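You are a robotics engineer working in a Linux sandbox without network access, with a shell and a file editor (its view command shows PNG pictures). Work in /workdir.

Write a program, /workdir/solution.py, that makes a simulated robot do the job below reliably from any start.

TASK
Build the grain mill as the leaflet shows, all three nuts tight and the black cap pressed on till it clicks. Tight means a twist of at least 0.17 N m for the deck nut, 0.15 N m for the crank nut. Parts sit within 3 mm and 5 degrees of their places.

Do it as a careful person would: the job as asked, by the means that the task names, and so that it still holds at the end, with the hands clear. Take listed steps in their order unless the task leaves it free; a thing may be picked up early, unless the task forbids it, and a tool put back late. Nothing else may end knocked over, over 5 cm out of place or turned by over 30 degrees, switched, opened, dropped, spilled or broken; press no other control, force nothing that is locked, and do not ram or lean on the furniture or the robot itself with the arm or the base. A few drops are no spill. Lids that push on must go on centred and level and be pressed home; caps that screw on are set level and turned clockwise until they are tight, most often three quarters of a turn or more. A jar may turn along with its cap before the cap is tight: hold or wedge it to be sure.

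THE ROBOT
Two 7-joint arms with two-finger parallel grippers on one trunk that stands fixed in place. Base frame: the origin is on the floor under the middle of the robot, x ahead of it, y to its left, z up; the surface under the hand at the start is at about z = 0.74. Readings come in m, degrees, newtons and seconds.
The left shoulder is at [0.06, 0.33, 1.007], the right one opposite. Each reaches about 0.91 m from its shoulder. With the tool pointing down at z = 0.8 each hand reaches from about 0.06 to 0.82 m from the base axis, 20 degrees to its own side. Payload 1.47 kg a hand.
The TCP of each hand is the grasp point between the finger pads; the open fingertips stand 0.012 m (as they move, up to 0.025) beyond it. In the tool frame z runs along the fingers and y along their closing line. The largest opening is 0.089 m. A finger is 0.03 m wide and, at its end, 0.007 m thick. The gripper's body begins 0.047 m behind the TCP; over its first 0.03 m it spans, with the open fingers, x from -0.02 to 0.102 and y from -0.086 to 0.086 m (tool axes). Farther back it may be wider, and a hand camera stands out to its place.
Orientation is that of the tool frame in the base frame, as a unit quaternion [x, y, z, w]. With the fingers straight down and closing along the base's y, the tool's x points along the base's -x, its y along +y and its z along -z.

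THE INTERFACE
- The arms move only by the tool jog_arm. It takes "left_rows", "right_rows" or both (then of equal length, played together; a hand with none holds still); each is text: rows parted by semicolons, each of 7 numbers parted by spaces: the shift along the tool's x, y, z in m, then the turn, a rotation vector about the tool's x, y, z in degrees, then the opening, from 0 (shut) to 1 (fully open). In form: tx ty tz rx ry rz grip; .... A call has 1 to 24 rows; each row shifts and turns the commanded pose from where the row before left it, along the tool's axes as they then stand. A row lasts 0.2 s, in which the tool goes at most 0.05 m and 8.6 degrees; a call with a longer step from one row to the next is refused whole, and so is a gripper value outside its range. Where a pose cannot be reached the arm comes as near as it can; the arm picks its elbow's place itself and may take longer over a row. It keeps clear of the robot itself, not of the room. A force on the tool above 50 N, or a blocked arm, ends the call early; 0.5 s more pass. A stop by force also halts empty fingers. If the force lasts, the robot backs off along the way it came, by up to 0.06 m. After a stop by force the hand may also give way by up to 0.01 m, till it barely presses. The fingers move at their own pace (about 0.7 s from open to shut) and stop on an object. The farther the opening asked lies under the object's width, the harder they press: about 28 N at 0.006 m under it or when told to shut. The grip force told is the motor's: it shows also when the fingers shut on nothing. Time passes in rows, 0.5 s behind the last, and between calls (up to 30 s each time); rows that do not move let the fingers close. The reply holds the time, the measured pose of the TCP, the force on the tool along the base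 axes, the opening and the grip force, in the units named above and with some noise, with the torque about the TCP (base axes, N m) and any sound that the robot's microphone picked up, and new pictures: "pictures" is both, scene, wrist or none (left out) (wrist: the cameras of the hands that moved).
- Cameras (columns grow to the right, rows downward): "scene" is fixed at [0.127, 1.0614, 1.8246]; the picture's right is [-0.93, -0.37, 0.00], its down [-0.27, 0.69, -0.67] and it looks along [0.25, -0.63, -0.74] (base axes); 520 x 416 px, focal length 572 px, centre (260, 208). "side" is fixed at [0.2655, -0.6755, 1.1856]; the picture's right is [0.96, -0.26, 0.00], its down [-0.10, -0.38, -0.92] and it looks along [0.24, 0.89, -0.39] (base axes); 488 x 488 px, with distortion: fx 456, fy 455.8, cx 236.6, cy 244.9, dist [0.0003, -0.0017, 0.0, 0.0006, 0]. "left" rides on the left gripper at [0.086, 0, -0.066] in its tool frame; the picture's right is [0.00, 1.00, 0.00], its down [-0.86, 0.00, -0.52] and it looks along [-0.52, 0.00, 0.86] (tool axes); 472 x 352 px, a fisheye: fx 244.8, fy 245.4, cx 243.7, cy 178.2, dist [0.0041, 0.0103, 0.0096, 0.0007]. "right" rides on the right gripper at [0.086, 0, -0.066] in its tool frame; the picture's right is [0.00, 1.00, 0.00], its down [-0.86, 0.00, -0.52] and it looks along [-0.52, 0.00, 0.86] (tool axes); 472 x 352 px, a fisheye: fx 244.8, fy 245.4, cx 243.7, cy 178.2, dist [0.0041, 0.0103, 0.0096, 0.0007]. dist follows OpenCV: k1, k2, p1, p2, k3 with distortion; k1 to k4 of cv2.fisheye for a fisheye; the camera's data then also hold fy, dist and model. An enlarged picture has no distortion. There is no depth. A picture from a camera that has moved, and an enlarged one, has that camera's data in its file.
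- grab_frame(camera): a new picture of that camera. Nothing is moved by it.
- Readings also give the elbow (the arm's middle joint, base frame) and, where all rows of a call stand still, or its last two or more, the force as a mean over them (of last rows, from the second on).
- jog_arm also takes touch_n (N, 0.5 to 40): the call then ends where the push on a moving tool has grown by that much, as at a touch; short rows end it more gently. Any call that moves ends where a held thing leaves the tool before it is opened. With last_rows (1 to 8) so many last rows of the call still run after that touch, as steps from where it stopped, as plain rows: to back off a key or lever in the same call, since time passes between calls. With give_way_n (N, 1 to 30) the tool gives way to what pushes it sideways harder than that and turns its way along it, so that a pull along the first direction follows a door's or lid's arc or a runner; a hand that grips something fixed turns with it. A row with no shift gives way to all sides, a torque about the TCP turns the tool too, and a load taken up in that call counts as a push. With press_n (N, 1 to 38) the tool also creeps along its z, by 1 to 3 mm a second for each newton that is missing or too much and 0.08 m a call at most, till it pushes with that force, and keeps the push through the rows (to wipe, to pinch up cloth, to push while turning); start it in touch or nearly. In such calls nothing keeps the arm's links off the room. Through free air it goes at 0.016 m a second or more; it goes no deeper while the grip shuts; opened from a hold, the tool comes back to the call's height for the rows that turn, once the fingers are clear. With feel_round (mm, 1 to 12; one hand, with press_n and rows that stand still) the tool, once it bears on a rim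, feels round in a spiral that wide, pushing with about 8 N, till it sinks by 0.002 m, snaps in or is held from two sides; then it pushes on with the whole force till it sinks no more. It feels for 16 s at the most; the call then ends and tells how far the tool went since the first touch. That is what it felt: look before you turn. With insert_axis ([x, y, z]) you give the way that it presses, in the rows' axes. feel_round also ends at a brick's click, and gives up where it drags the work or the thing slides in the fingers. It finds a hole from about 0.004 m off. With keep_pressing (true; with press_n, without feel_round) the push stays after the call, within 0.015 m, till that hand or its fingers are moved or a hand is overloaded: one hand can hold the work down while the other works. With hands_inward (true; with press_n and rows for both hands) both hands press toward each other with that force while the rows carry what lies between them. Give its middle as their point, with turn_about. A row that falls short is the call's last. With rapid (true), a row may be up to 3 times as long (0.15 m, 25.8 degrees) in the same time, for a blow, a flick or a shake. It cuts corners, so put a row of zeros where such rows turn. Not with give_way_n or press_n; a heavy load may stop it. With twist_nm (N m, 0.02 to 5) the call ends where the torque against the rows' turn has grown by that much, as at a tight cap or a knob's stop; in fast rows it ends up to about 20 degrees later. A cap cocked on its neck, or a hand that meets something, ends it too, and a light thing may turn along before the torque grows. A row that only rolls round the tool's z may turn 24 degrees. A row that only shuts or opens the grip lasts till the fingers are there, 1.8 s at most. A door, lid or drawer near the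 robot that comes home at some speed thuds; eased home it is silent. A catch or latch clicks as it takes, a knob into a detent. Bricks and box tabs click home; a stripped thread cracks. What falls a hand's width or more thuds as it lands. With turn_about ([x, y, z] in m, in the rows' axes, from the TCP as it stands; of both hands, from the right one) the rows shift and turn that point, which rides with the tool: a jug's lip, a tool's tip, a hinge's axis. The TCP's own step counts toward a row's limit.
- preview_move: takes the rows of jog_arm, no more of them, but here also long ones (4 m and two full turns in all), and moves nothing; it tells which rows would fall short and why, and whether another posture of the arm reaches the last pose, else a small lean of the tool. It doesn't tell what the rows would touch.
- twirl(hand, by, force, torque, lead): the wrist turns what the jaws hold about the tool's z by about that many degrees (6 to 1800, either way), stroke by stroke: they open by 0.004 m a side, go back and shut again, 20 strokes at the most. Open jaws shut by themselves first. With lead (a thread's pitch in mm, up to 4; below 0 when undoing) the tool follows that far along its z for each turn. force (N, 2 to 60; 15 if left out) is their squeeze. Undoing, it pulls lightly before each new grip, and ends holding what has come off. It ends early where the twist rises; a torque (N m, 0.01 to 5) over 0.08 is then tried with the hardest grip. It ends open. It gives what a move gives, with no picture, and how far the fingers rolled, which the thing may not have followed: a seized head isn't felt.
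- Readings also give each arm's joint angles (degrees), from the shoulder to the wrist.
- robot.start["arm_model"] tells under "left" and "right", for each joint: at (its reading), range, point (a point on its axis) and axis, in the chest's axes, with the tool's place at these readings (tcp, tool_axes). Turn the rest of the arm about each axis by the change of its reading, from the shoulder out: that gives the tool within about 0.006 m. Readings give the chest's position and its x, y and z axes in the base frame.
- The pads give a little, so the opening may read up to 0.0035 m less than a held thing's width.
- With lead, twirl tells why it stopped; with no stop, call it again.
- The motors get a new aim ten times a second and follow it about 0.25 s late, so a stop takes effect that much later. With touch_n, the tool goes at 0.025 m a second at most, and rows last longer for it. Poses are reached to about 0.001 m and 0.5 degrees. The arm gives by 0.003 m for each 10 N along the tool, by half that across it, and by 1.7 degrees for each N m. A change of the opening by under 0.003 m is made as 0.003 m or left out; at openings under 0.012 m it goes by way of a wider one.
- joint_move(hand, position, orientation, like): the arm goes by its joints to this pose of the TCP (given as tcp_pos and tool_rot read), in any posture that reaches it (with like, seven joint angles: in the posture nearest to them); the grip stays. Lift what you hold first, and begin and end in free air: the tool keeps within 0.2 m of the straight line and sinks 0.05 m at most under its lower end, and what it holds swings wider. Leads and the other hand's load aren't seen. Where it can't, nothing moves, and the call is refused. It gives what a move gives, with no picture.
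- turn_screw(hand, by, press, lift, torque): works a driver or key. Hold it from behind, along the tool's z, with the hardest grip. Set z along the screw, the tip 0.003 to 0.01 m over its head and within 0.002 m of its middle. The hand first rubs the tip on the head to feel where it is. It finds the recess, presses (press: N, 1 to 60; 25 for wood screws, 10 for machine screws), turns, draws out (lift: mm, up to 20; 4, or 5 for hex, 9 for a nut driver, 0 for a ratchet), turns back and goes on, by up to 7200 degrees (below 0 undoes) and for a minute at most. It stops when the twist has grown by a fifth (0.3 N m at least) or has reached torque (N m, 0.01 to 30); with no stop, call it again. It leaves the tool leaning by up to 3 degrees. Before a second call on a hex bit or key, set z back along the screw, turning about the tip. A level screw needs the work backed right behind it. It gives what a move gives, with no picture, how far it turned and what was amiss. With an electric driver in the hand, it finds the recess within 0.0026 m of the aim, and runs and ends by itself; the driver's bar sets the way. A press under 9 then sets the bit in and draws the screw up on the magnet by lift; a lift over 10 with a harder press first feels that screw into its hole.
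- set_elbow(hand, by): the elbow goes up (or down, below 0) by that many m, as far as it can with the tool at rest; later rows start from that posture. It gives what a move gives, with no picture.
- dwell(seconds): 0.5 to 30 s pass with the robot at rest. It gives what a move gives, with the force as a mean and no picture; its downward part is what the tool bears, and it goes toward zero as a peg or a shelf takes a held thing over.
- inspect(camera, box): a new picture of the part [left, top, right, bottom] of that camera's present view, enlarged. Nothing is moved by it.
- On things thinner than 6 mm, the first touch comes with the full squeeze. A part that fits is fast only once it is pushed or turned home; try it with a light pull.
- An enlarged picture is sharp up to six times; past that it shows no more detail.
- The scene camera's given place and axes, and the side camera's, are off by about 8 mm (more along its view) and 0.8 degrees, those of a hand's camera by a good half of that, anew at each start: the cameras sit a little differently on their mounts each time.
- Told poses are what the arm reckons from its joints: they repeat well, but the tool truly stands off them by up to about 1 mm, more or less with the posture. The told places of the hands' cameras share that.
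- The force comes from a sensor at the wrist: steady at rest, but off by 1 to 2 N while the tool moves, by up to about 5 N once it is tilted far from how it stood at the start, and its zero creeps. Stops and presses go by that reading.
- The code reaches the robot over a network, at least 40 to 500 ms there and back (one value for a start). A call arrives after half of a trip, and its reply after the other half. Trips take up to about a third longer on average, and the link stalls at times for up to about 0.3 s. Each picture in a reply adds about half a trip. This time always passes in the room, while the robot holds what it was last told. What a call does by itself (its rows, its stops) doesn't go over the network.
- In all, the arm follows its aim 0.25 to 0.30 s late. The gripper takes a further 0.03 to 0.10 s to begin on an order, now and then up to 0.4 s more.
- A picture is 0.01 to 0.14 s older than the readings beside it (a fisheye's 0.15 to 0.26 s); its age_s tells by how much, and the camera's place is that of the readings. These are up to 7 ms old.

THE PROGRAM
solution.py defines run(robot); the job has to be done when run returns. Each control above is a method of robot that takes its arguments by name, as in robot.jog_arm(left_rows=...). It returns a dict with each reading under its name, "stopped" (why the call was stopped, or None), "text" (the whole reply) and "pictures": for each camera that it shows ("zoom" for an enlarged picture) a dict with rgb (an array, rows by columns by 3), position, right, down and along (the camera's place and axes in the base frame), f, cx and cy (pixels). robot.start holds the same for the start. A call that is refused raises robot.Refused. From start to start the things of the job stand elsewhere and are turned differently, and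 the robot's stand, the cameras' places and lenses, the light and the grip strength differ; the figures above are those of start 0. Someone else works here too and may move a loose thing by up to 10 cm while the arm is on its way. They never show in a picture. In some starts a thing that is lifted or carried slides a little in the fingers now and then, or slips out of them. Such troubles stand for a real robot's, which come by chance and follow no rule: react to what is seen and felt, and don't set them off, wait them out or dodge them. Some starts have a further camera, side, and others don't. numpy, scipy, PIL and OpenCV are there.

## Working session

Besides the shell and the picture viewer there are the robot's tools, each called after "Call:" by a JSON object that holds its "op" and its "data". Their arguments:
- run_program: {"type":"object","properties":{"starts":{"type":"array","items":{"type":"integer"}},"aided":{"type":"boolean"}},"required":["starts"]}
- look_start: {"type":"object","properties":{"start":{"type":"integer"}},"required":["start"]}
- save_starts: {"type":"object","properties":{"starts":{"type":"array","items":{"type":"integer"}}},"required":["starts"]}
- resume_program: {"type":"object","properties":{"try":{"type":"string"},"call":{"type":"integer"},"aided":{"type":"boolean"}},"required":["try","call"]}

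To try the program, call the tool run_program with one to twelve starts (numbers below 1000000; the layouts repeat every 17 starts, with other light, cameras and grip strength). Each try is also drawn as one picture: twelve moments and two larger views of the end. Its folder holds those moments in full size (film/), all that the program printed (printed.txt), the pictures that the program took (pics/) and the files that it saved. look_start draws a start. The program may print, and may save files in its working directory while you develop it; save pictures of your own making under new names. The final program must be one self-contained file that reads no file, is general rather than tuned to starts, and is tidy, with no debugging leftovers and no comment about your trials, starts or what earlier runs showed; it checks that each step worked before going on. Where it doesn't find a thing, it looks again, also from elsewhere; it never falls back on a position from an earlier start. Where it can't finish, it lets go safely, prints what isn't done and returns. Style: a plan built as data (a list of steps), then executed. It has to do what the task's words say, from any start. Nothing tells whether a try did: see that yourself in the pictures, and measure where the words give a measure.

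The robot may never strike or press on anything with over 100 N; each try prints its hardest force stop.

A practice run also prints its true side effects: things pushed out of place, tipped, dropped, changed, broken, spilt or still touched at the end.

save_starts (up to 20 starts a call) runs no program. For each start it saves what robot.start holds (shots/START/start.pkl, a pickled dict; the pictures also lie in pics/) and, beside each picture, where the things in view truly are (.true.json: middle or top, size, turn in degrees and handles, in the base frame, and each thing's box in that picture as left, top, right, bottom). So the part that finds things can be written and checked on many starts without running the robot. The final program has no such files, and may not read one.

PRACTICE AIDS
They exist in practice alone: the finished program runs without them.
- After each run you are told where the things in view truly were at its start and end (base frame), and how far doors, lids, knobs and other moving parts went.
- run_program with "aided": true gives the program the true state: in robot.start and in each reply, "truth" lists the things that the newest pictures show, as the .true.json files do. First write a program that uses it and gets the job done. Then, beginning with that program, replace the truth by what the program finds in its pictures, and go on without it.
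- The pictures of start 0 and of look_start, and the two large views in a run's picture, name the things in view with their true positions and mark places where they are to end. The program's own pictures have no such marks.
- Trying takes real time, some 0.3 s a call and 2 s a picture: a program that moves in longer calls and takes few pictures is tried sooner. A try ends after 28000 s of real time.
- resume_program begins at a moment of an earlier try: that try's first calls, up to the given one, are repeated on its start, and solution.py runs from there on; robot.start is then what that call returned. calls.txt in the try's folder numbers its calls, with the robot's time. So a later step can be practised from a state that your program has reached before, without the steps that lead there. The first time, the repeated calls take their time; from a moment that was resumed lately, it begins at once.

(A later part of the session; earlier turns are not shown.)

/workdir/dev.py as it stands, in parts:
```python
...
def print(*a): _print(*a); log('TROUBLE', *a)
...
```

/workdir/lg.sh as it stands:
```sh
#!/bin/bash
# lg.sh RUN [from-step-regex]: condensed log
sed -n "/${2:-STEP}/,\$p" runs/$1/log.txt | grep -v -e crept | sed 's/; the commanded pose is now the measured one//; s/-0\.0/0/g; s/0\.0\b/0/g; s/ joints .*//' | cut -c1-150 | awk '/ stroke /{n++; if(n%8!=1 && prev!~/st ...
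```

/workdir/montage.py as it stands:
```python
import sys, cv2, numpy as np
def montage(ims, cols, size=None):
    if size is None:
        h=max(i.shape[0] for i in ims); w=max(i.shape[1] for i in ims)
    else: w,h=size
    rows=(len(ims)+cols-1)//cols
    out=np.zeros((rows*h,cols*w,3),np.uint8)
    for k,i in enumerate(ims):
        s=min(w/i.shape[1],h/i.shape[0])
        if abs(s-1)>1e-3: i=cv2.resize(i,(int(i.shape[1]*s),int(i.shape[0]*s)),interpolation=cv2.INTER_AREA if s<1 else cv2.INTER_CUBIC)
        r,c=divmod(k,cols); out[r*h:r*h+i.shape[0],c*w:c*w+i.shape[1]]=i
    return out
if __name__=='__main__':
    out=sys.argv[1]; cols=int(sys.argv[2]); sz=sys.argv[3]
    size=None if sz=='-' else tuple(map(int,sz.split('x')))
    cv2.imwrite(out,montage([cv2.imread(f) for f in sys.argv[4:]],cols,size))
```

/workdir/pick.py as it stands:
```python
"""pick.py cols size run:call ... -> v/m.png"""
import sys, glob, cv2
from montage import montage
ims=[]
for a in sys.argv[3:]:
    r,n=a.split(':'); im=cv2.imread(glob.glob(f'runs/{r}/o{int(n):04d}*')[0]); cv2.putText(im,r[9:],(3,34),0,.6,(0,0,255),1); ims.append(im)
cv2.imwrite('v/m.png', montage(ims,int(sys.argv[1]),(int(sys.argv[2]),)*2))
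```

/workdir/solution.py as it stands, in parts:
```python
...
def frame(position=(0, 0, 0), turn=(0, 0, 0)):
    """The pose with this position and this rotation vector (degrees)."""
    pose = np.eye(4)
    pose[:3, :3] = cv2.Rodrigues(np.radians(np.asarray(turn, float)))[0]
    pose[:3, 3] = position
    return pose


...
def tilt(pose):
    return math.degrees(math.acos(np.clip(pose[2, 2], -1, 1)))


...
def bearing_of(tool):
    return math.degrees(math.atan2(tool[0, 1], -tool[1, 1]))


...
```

```bash
cd /workdir && ls runs/051_start15 | grep -v "^o0" ; sed -n 108,114p runs/051_start15/calls.txt | cut -c1-400; ls runs/051_start15/film; ./lg.sh 051_start15 "TEST ring" | grep -v "stops so far: ., the hardest at .. N$" | sed -n 32,75p
```

```text
calls.txt
film
film.png
log.txt
looks.pkl
pics
printed.txt
solution.py
state_0.pkl
views.pkl
108 259.0 s dwell
109 259.4 s inspect
110 266.3 s jog_arm
111 271.0 s jog_arm
112 272.4 s dwell
113 273.7 s dwell
114 276.7 s jog_arm
00_0s.png
01_53s.png
02_103s.png
03_191s.png
04_271s.png
05_435s.png
06_604s.png
07_879s.png
08_1031s.png
09_1281s.png
10_1503s.png
11_1819s.png
  #136 look r ring burr sup 0.44 len 666 d [0.1 0.1 -0.2 0 0 0]
  #138 settle n 2 was [0.2 -0.1 0.6 -0.3 -0.2 0.3] is [0 0.2 -0.1 -0.4 -0.2 -0.2]
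  #140 jaws 36.9 -> 48.0 F [-0.6 -0.5 1.2]
  #144 look r ring burr* sup 0.40 len 628 d [-0.4 0 0.8 -0.1 1.3 0]
SETDOWN ring burr <474.5 -9.5 779.0|135.0 90>
   #146 jog_arm stops so far: 2, the hardest at 75 N stopped in row 20 (right hand): the force on the tool passed its limit at 75 N (the readings are 
TROUBLE recover ring burr: the arm was stopped on its way: stopped in row 20 (right hand): the force on the tool passed its limit at 75 N (the reading
SETDOWN ring burr <517.6 85.3 768.2|0.1 179.9>
  #153 look r ring burr* sup 0.38 len 629 d [-0.1 0 -0.1 0 0.4 0]
  #155 settle n 2 was [1.2 0.3 0.6 0 0.1 -0.3] is [0.1 0.6 -0.5 0 0.1 0.1]
  #158 jaws 55.0 -> 54.4 F [-0.5 0.2 0.1]
RELAY ring burr <517.6 85.3 768.2|0.1 179.9>
  #170 look r ring burr sup 0.46 len 649 d [1.5 -0.5 0.4 0 0 0.1]
  choose right w 46.90 lean 180 bearing -180 slide 10 at <519.1 84.8 768.6|0.1 179.9>
  #173 look r ring burr sup 0.43 len 664 d [0 -0.2 -0.1 0 0 0.3]
  #175 settle n 2 was [0.6 -0.6 -0.4 -0.2 0.1 -0.2] is [-0.4 -0.1 -0.7 -0.2 0.1 0.3]
  #177 jaws 36.9 -> 48.0 F [-0.5 0.7 1.2]
  #181 look r ring burr* sup 0.38 len 627 d [-0.4 -0.5 0.3 -0.4 1.9 0]
SETDOWN ring burr <474.5 -9.5 779.0|135.0 90>
   #183 jog_arm stops so far: 3, the hardest at 75 N stopped in row 20 (right hand): the force on the tool passed its limit at 60 N (the readings are 
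TROUBLE recover ring burr: the arm was stopped on its way: stopped in row 20 (right hand): the force on the tool passed its limit at 60 N (the reading
SETDOWN ring burr <519.1 84.6 768.4|0.4 179.9>
  #189 look r ring burr* sup 0.38 len 628 d [-0.2 0 0.1 0.1 -0.1 0]
  #191 settle n 2 was [-0.5 0.5 0.4 0.2 0 0] is [-0.7 0.4 0.3 0.2 0 0]
  #194 jaws 55.0 -> 54.4 F [-0.2 -0.1 0]
RELAY ring burr <519.1 84.6 768.4|0.4 179.9>
  #206 look r ring burr sup 0.45 len 648 d [0 0 -0.1 0 0 0]
  choose right w 46.90 lean 180 bearing -180 slide 10 at <519.1 84.5 768.4|0.4 179.9>
  #209 look r ring burr sup 0.07 len 667 d [3.0 0.4 0.3 0 0 -0.1]
TROUBLE recover ring burr: the ring burr is no longer where it was
SEARCH ring burr
TROUBLE recover ring burr: the ring burr is nowhere to be seen
SEARCH ring burr
FOUND <296.5 -120.3 762.5|-97.4 73.0>
RELAY ring burr <296.5 -120.3 762.5|-97.4 73.0>
  #291 look l ring burr sup 0.05 len 803 d [-6.1 -4.3 -0.1 0 0 -1.1]
TROUBLE recover ring burr: the ring burr is no longer where it was
SEARCH ring burr
TROUBLE recover ring burr: the ring burr is nowhere to be seen
RESULT ring burr 2 False 269
TEST bridge 1 #328
  #336 look l bridge sup 0.63 len 478 d [1.2 0.9 -0.2 -0.1 0 0]
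  choose left w 22 lean 0 bearing -84 slide 0 at <543.4 257.3 739.8|96.2 0.1>
  #339 look l bridge sup 0.61 len 465 d [-0.2 0.2 0.2 0 0 -0.1]
```

```bash
cd /workdir && python - <<'EOF'
import cv2,glob,numpy as np
from montage import montage
ims=[cv2.imread('runs/051_start15/film/04_271s.png')]
print(ims[0].shape)
ims+= [cv2.imread(glob.glob(f'runs/051_start15/o{n:04d}*')[0]) for n in (103,109,206,209)]
ims+= [cv2.imread(sorted(glob.glob(f'runs/051_start15/o*overview*'))[k]) for k in (6,)]
cv2.imwrite('v/m.png', montage(ims,3,(520,440)))
EOF
```

```text
(400, 640, 3)
```

View /workdir/v/m.png

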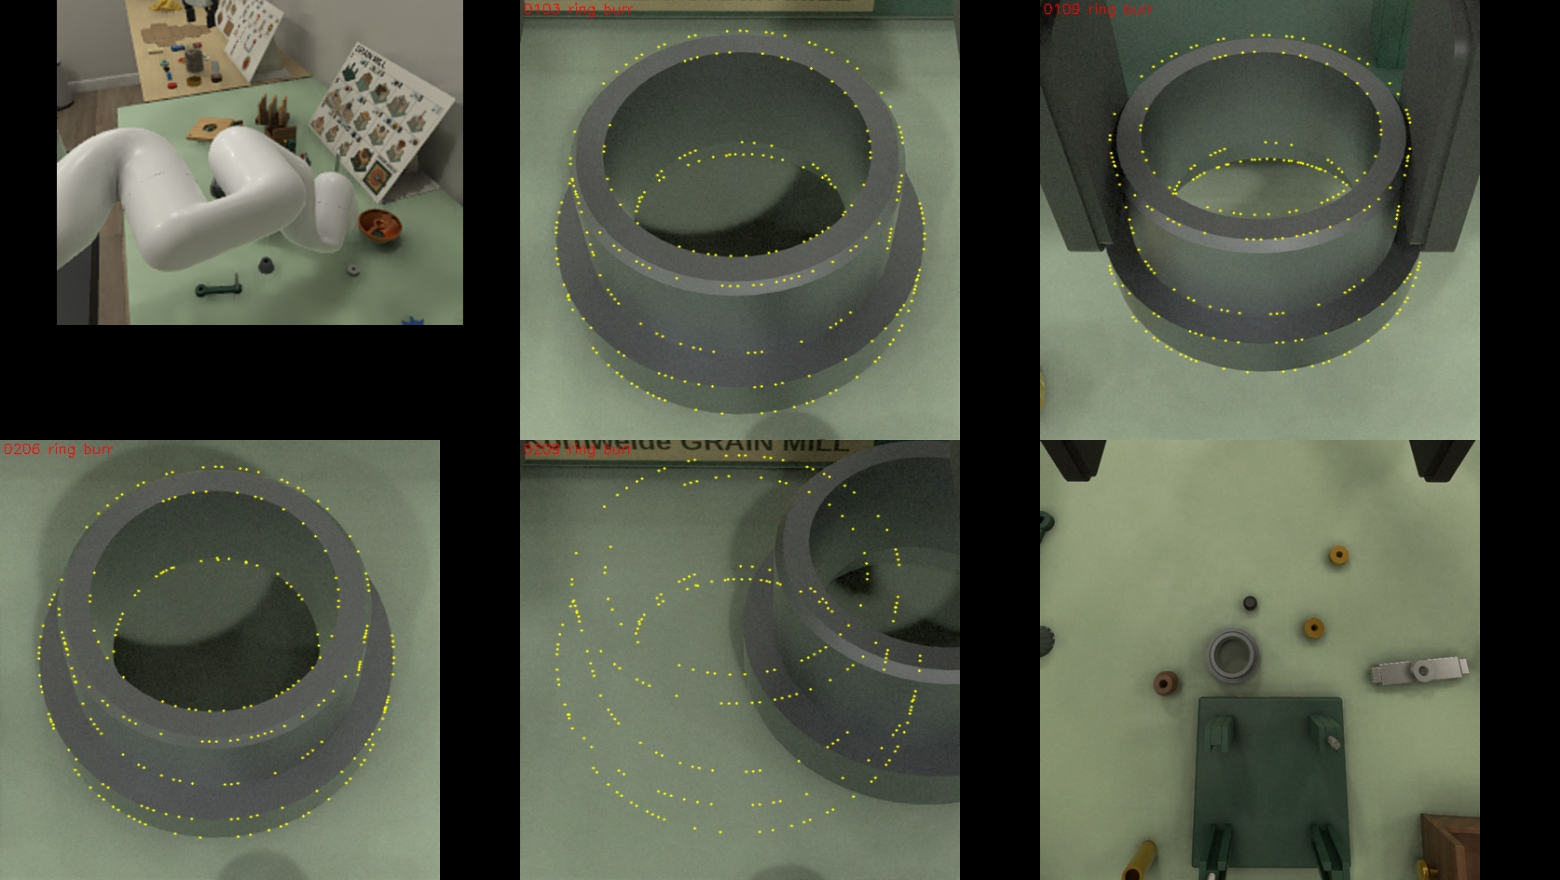

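```bash
cd /workdir && cat src/[a-e]_*.py > solution.py && cat >> solution.py <<'EOF'

def run(robot):
    s=robot.start
    print([l[:160] for l in s['text'].split('\n') if l.startswith(('right','stop'))])
    def P(r):
        p=frame(1000*np.array(r['right_tcp_pos'])); p[:3,:3]=Rotation.from_quat(r['right_tool_rot']).as_matrix(); return p
    r=robot.dwell(seconds=0.5); p=P(r); print(p[:3,3].round(1), 'bearing',round(bearing_of(p)),'lean',round(180-tilt(p)), r['right_contact_force'], r['right_ft_torque'])
    f0,t0=np.array(r['right_contact_force']),np.array(r['right_ft_torque'])
    d=p[:3,:3].T@np.array([0,0,-0.003])
    r=robot.jog_arm(right_rows='; '.join(['%f %f %f 0 0 0 %f'%(*d,36.9/89)]*20),touch_n=15)
    p=P(r); f,t=np.array(r['right_contact_force'])-f0,np.array(r['right_ft_torque'])-t0
    print(p[:3,3].round(1), r['stopped'], f, t, 'contact (tool)', p[:3,:3].T@np.cross(f,t)/(f@f)*1000)
    for c in ('scene','side'):
        try:
            z=robot.grab_frame(camera=c)['pictures'][c]
            q=np.stack([z['right'],z['down'],z['along']])@(p[:3,3]/1000+[0.05,-0.05,0.02]-np.array(z['position'])); u=q[:2]/q[2]*z['f']+[z['cx'],z['cy']]; h=0.17/q[2]*z['f']
            robot.inspect(camera=c,box=[int(max(v,0)) for v in (*(u-h),*(u+h))])
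        except Exception as e: print(e)
EOF
```

```text
(no output)
```

Call:
{"op": "resume_program", "data": {"try": "runs/051_start15", "call": 111}}

```text
start 15: the program ran to its end; ended at 276 s after 6 calls; force stops 1, the hardest at 62 N; side effects: mill ring is still touched; picture: runs/052_start15/film.png
truly, at the start (base frame, m): mill base middle [0.646, 0.096, 0.798], turned -90.0 degrees; notched side panel middle [0.711, 0.441, 0.783], turned -123.0 degrees; plain back panel middle [0.742, 0.421, 0.783], turned -123.0 degrees; notched side panel middle [0.772, 0.401, 0.783], turned -123.0 degrees; meal drawer middle [0.718, 0.286, 0.776], turned -2.0 degrees; spindle bridge middle [0.544, 0.257, 0.75], turned -84.0 degrees; square spindle middle [0.771, 0.022, 0.806], turned -89.0 degrees; gap ring middle [0.753, 0.182, 0.743], turned -85.0 degrees; cone burr middle [0.515, -0.163, 0.75], turned 94.0 degrees; bearing sleeve middle [0.714, -0.024, 0.765], turned -12.0 degrees; mill deck middle [0.524, 0.415, 0.756], turned 143.0 degrees; ring burr middle [0.44, 0.008, 0.753], turned 97.0 degrees; copper hopper middle [0.78, -0.165, 0.762], turned 24.0 degrees; mill crank middle [0.407, -0.188, 0.766], turned -15.0 degrees; crank grip middle [0.538, -0.009, 0.755], turned 3.0 degrees; deck nut middle [0.499, 0.145, 0.746], turned -88.0 degrees
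truly, at the end (base frame, m): mill base middle [0.646, 0.096, 0.798], turned -90.0 degrees; notched side panel middle [0.711, 0.441, 0.783], turned -123.0 degrees; plain back panel middle [0.742, 0.421, 0.783], turned -123.0 degrees; notched side panel middle [0.772, 0.401, 0.783], turned -123.0 degrees; meal drawer middle [0.718, 0.286, 0.776], turned -2.0 degrees; spindle bridge middle [0.544, 0.257, 0.75], turned -84.0 degrees; square spindle middle [0.771, 0.022, 0.806], turned -89.0 degrees; gap ring middle [0.753, 0.182, 0.743], turned -85.0 degrees; cone burr middle [0.515, -0.163, 0.75], turned 94.0 degrees; bearing sleeve middle [0.714, -0.024, 0.765], turned -12.0 degrees; mill deck middle [0.524, 0.415, 0.756], turned 143.0 degrees; ring burr middle [0.469, 0.015, 0.834], turned 63.0 degrees; copper hopper middle [0.78, -0.165, 0.762], turned 24.0 degrees; mill crank middle [0.407, -0.188, 0.766], turned -15.0 degrees; crank grip middle [0.542, -0.01, 0.755], turned -2.0 degrees; deck nut middle [0.499, 0.145, 0.746], turned -88.0 degrees
['right_tcp_pos: [0.4874, -0.0045, 0.8399]', 'right_tool_rot: [0.693, -0.266, -0.614, -0.269]', 'right_contact_force: [2.8, -0.6, 0.7]', 'right_ft_torque: [-0.2, -0.21, 0.2]', 'right_gripper_width: 0.048', 'right_gripper_force: 24.9', 'right_joint angles: [5.8, 60.1, 10.1, 75.6, 54.9, 103.7, 38.7]', 'right_elbow: [0.3372, -0.293, 1.1082]', "right joints allow a turn about the tool's z of: [140.0, -260.0]", 'stops so far: 1, the hardest at 62 N', 'stopped in row 20 (right hand): the force on the tool passed its limit at 62 N (the readings are from after the stop); the commanded pose is now the measured on']
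[486.   -3.7 839.4] bearing -44 lean 84 [2.9, 0.3, 1.1] [-0.24, -0.28, 0.3]
[485.3  -1.9 836.5] stopped in row 5 (right hand): the force on the tool changed by as much as was asked; the commanded pose now lies on the row's line, as far along as the tool got [-0.8 -1.4 -0.1] [-0.09  0.09 -0.17] contact (tool) [ 89.42679556 -29.77764779 -90.52550738]
```

```bash
cd /workdir && ./lg.sh 051_start6 "TEST crank" | head -16 | tail -9; ./lg.sh 051_start14 "TEST sleeve" | head -14 | tail -6;  ./lg.sh 051_start13 "TEST cap" | grep -v -e settle -e jaws | sed -n 5,26p; ./lg.sh 051_start4 "TEST drawer" | grep -v -e settle -e jaws | sed -n 8,24p;  ./lg.sh 051_start9 "TEST spindle" | head -14 | tail -4
```

```text
  #466 look r crank sup 0.65 len 554 d [0 0.1 0.2 0 0 0]
  #468 settle n 2 was [0.4 -0.3 -0.3 -0.1 -0.1 0.1] is [-0.1 0.7 0.7 -0.1 -0.1 0.1]
  #470 jaws 1.7 -> 12.0 F [0.6 -0.1 0.4]
  #473 look r crank* sup 0.62 len 416 d [-0.7 1.2 0.3 -0.1 0 -0.5]
FORCED crank 1 <521.8 -99.6 792.0|74.3 87.8>
  #477 jaws 89.0 -> 88.9 F [1.7 -0.3 0.6]
SEARCH crank
FOUND <497.6 -171.2 739.7|72.1 0.1>
  #486 look r crank sup 0.19 len 561 d [2.8 3.1 5.0 0.6 -0.5 1.1]
   #314 jog_arm hardest press of base, trunk or arm so far: 36 N stops so far: 1
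   #315 dwell hardest press of base, trunk or arm so far: 36 N stops so far: 1
   #316 jog_arm hardest press of base, trunk or arm so far: 36 N stops so far: 1
  #316 jaws 32.8 -> 32.7 F [-0.9 -0.3 -0.2]
   #317 jog_arm hardest press of base, trunk or arm so far: 36 N stops so far: 1
   #318 jog_arm hardest press of base, trunk or arm so far: 36 N stops so far: 1
  #74 look l cap* sup 0.61 len 111 d [0.1 -0.1 0.1 -0.1 -0.1 0]
FORCED cap 1 <466.9 -2.0 824.4|-86.7 88.1>
SEARCH cap
FOUND <466.8 64.6 739.9|0.1 0>
  #87 look l cap sup 0.53 len 127 d [-0.8 -0.8 0.1 0 0 -1.6]
  choose left w 16 lean 0 bearing -32 slide 0 at <466.0 63.8 740.1|-1.5 0>
  #90 look l cap sup 0.28 len 127 d [-1.3 0.5 0.2 0 0 0]
TROUBLE recover cap: the cap is no longer where it was
SEARCH cap
FOUND <467.6 63.7 754.0|0.2 180>
RELAY cap <467.6 63.7 754.0|0.2 180>
  #101 look l cap sup 0.71 len 97 d [-0.6 -0.7 0 0 0 -0.3]
  choose left w 16 lean 160 bearing -0 slide 10 at <466.9 63.0 754.0|-0.1 180>
  #104 look l cap sup 0.72 len 111 d [0 -0.3 0.1 0 0 0.1]
  #111 look l cap* sup 0.68 len 77 d [0 -0.2 0.1 -0.1 0.3 0]
SETDOWN cap <469.9 -20.1 759.8|-135.0 100>
  #115 look l cap* sup 0.66 len 76 d [-0.1 0 0.1 0 0 -0.1]
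SEARCH cap
FOUND <479.9 -12.9 754.0|0.3 180>
RELAY cap <479.9 -12.9 754.0|0.3 180>
  #134 look l cap sup 0.39 len 96 d [0.9 -1.1 0 0 0 0]
  choose left w 16 lean 170 bearing 0 slide 10 at <480.8 -14.0 754.0|0.3 180>
SEARCH drawer
FOUND <410.9 296.8 777.6|166.3 90.2>
RELAY drawer <410.9 296.8 777.6|166.3 90.2>
  #109 look l drawer sup 0.64 len 994 d [0.4 2.2 0 0 -0.2 0.9]
  choose left w 7.70 lean 90 bearing -13 slide 0 at <411.3 299.1 777.6|167.2 90.4>
  #112 look l drawer sup 0.70 len 702 d [0.1 0.4 -0.2 0 0 0.1]
  #117 look l drawer* sup 0.38 len 696 d [-2.8 1.6 -0.6 0.8 3.3 0.5]
SETDOWN drawer <415.2 289.1 776.5|90 90>
  #120 look l drawer* sup 0.62 len 697 d [-1.0 -2.0 -20.3 -3.6 0.5 -0.1]
RELAY drawer <415.2 289.1 776.5|90 90>
  #139 look l drawer sup 0.61 len 874 d [0 0.1 0.5 0 -0.1 -1.0]
  choose left w 7.70 lean 50 bearing -91 slide 0 at <415.2 289.2 777.0|89.0 90>
  #142 look l drawer sup 0.67 len 799 d [-0.2 0.3 -0.5 0.1 0 -0.1]
TROUBLE recover drawer: the fingers met something on their way to the drawer
RELAY drawer <415.0 289.5 776.5|88.9 89.9>
  #157 look l drawer sup 0.62 len 874 d [0.1 -1.0 0.4 -0.1 -0.1 -0.4]
  choose left w 7.70 lean 50 bearing -91 slide 0 at <415.1 288.5 776.9|88.5 90>
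  #193 look r spindle* sup 0.55 len 355 d [0.2 -0.4 0.3 0.4 0.5 0.8]
FORCED spindle 0 <389.7 -124.9 859.0|44.8 0>
   #195 jog_arm heard: thud
  #195 jaws 89.0 -> 88.8 F [0.7 0.6 0.5]
```

```bash
cd /workdir && grep -l "hardest press" runs/*/log.txt; grep -m1 -B4 "hardest press" runs/051_start14/log.txt | cut -c1-170; grep -e FOUND -e RELAY runs/051_start14/log.txt | tail -3; grep FOUND runs/051_start6/log.txt | tail -6;  grep FOUND runs/051_start9/log.txt | head -3 | tail -2; ls runs/051_start6/o04[78]* runs/051_start14/o03*overview* runs/051_start9/o0[12]*overview* | tr '\n' ' '; grep -A12 "SETDOWN cap <469" runs/051_start13/log.txt | cut -c1-120 | head -5
```

```text
runs/051_start14/log.txt
runs/051_start4/log.txt
  #97 settle n 0 was [0.2 0.3 -0.1 0.3 0.2 0.1] is [0.2 0.3 -0.1 0.3 0.2 0.1]
  #99 jaws 11.0 -> 20.5 F [-0.3 0.2 0.1] joints [17, 20, 2, 129, -2, 31, 4] [19, 20, 0, 129, 0, 32, 4]
  #101 crept [-0.1 0.0 -0.3]
  #102 look l gap ring* sup 0.73 len 186 d [-0.1 0.2 0.1 0.0 -0.2 -0.0]
   #105 jog_arm the left wrist leant on something, up to 51 N hardest press of base, trunk or arm so far: 36 N stops so far: 1 stopped in row 1 (left hand): the arm was b
RELAY sleeve <499.9 -6.3 749.0|-145.7 90.0>
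RELAY sleeve <499.9 -6.3 749.0|-145.7 90.0>
RELAY sleeve <499.9 -6.3 749.0|-145.7 90.0>
FOUND <504.2 -171.9 740.2|78.8 0.1>
FOUND <519.9 -102.2 739.6|-103.7 0.1>
FOUND <520.6 -102.0 748.9|-103.8 7.4>
FOUND <504.3 -171.6 746.2|78.8 1.2>
FOUND <503.4 -171.4 769.5|78.9 1.5>
FOUND <518.7 -100.2 732.1|-105.9 6.0>
FOUND <420.7 -183.8 749.2|-161.3 92.7>
FOUND <358.1 -78.1 743.7|166.6 90.0>
runs/051_start14/o0320_overview.jpg runs/051_start14/o0345_overview.jpg runs/051_start6/o0473_crank.jpg runs/051_start6/o0482_overview.jpg runs/051_start6/o0486_crank.jpg runs/051_start6/o0489_overview.jpg runs/051_start9/o0123_overview.jpg runs/051_start9/o0179_overview.jpg runs/051_start9/o0200_overview.jpg runs/051_start9/o0205_overview.jpg runs/051_start9/o0228_overview.jpg runs/051_start9/o0233_overview.jpg SETDOWN cap <469.9 -20.1 759.8|-135.0 100.0>
  #115 look l cap* sup 0.66 len 76 d [-0.1 0.0 0.1 0.0 -0.0 -0.1]
  #115 settle n 0 was [0.3 0.0 -0.3 0.1 -0.2 -0.1] is [0.3 0.0 -0.3 0.1 -0.2 -0.1]
  #117 crept [-0.1 -0.1 -0.4]
  #118 jaws 21.8 -> 21.2 F [-0.9 1.7 -0.6] joints [-18, 64, 49, 91, 11, 66, -120] [19, 50, 0, 88, 52, 83, -143]
```

```bash
cd /workdir && python pick.py 4 380 051_start6:482 051_start6:486 051_start14:320 051_start9:200 051_start13:87 051_start13:115 051_start13:134 051_start4:142; grep -B3 -A1 "FORCED gap" runs/051_start14/log.txt | cut -c1-100 | head -8; grep "^   #105" runs/051_start14/log.txt
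```

```text
  #102 look l gap ring* sup 0.73 len 186 d [-0.1 0.2 0.1 0.0 -0.2 -0.0]
   #105 jog_arm the left wrist leant on something, up to 51 N hardest press of base, trunk or arm so
   #106 dwell hardest press of base, trunk or arm so far: 36 N stops so far: 1
FORCED gap ring 1 <383.5 180.9 849.2|-47.7 88.5>
   #107 jog_arm heard: thud hardest press of base, trunk or arm so far: 36 N stops so far: 1
   #105 jog_arm the left wrist leant on something, up to 51 N hardest press of base, trunk or arm so far: 36 N stops so far: 1 stopped in row 1 (left hand): the arm was blocked; the commanded pose is now the measured one
```

View /workdir/v/m.png

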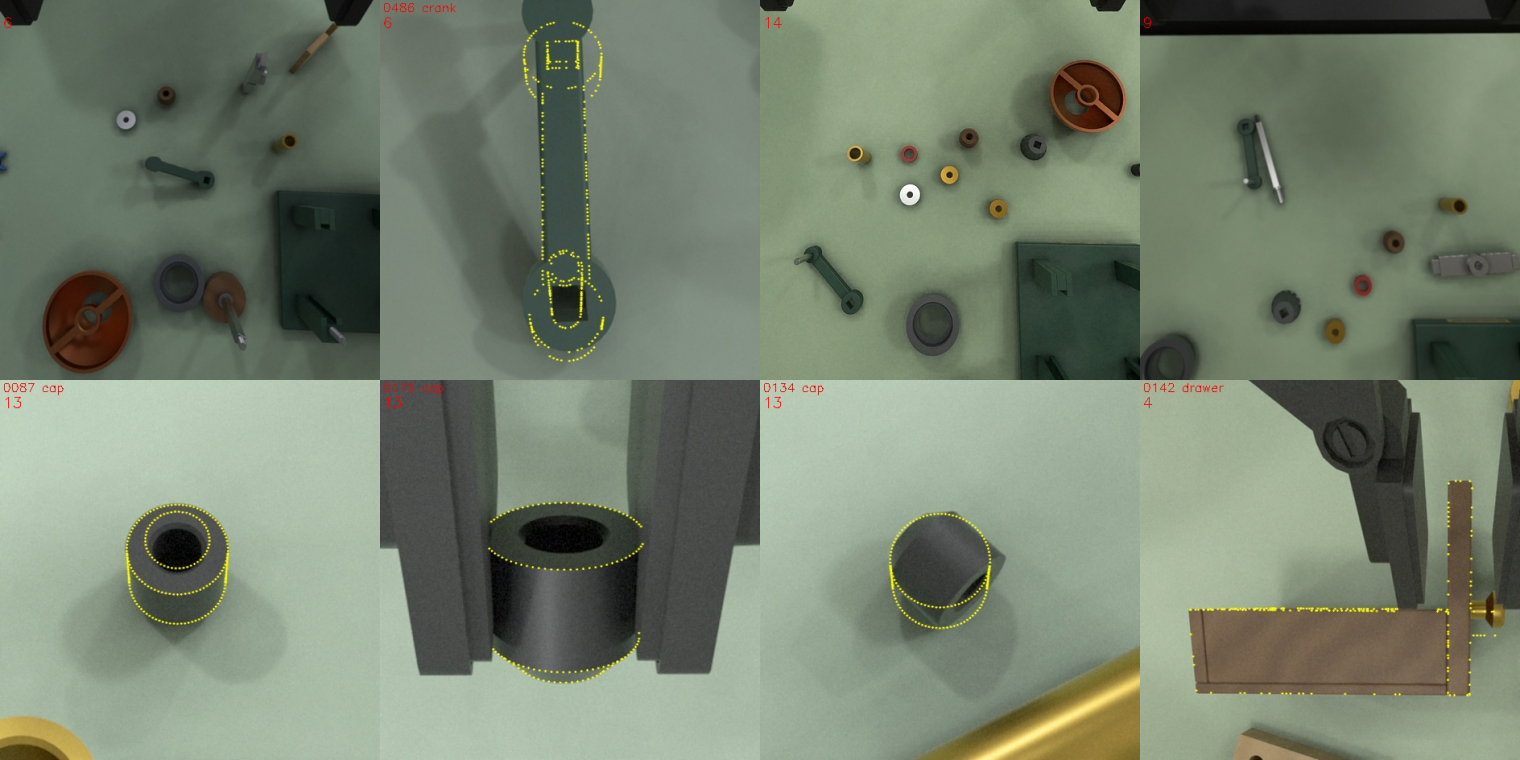

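```bash
cd /workdir && python - <<'EOF'
import cv2,glob
im=cv2.imread('runs/051_start14/o0345_overview.jpg'); cv2.imwrite('v/m.png',im[100:380,100:380])
EOF
cat t_choose.py | head -30
```

```text
from data import *
R={**pickle.load(open('fa.pkl','rb')),**pickle.load(open('fb.pkl','rb'))}
class FR: pass
def bench_of(n):
    r=FR(); r.start=pickle.load(open(f'shots/{n}/start.pkl','rb')); b=Builder(r)
    T=true_things(n); b.mill['base']=Thing(*next(t for t in T if t[0]=='base'))
    b.loose=[Thing(*t) for t in T if t[0] not in('base','deck nut')]
    b.adopt([Sighting(*c) for c in R[n] if c[0] in SHAPES],{'deck nut':2,'cap':1,'crank nut':1})
    for s in shots(n,'survey'):
        v=view_of(s); b.walls+=leaflets(v,paint_masks(v))
    return b
if __name__=='__main__':
  for n in map(int,sys.argv[1:]):
    b=bench_of(n); out=[]; t0=time.time()
    for st in STEPS:
        th=min((t for t in b.loose if t.kind==st.kind),key=lambda t:t.pose[0,3])
        st=replace(st,turns=b.turns(st))
        c=b.choose(th,b.seats(st),st.slide)
        out.append('%s%d%s%s'%(c.arm.side[0].upper(),round(180-tilt(c.hold)),'*' if c.grip.cost else '','/%d'%c.slide if c.slide else '') if c else 'FAIL:%s@%d,%d'%(st.name,*th.pose[:2,3]))
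        b.loose.remove(th); th.pose=b.seat(st,st.turns[0]); b.mill[st.name]=th
    print(n,*out,'%.0fs'%(time.time()-t0),flush=True)
```

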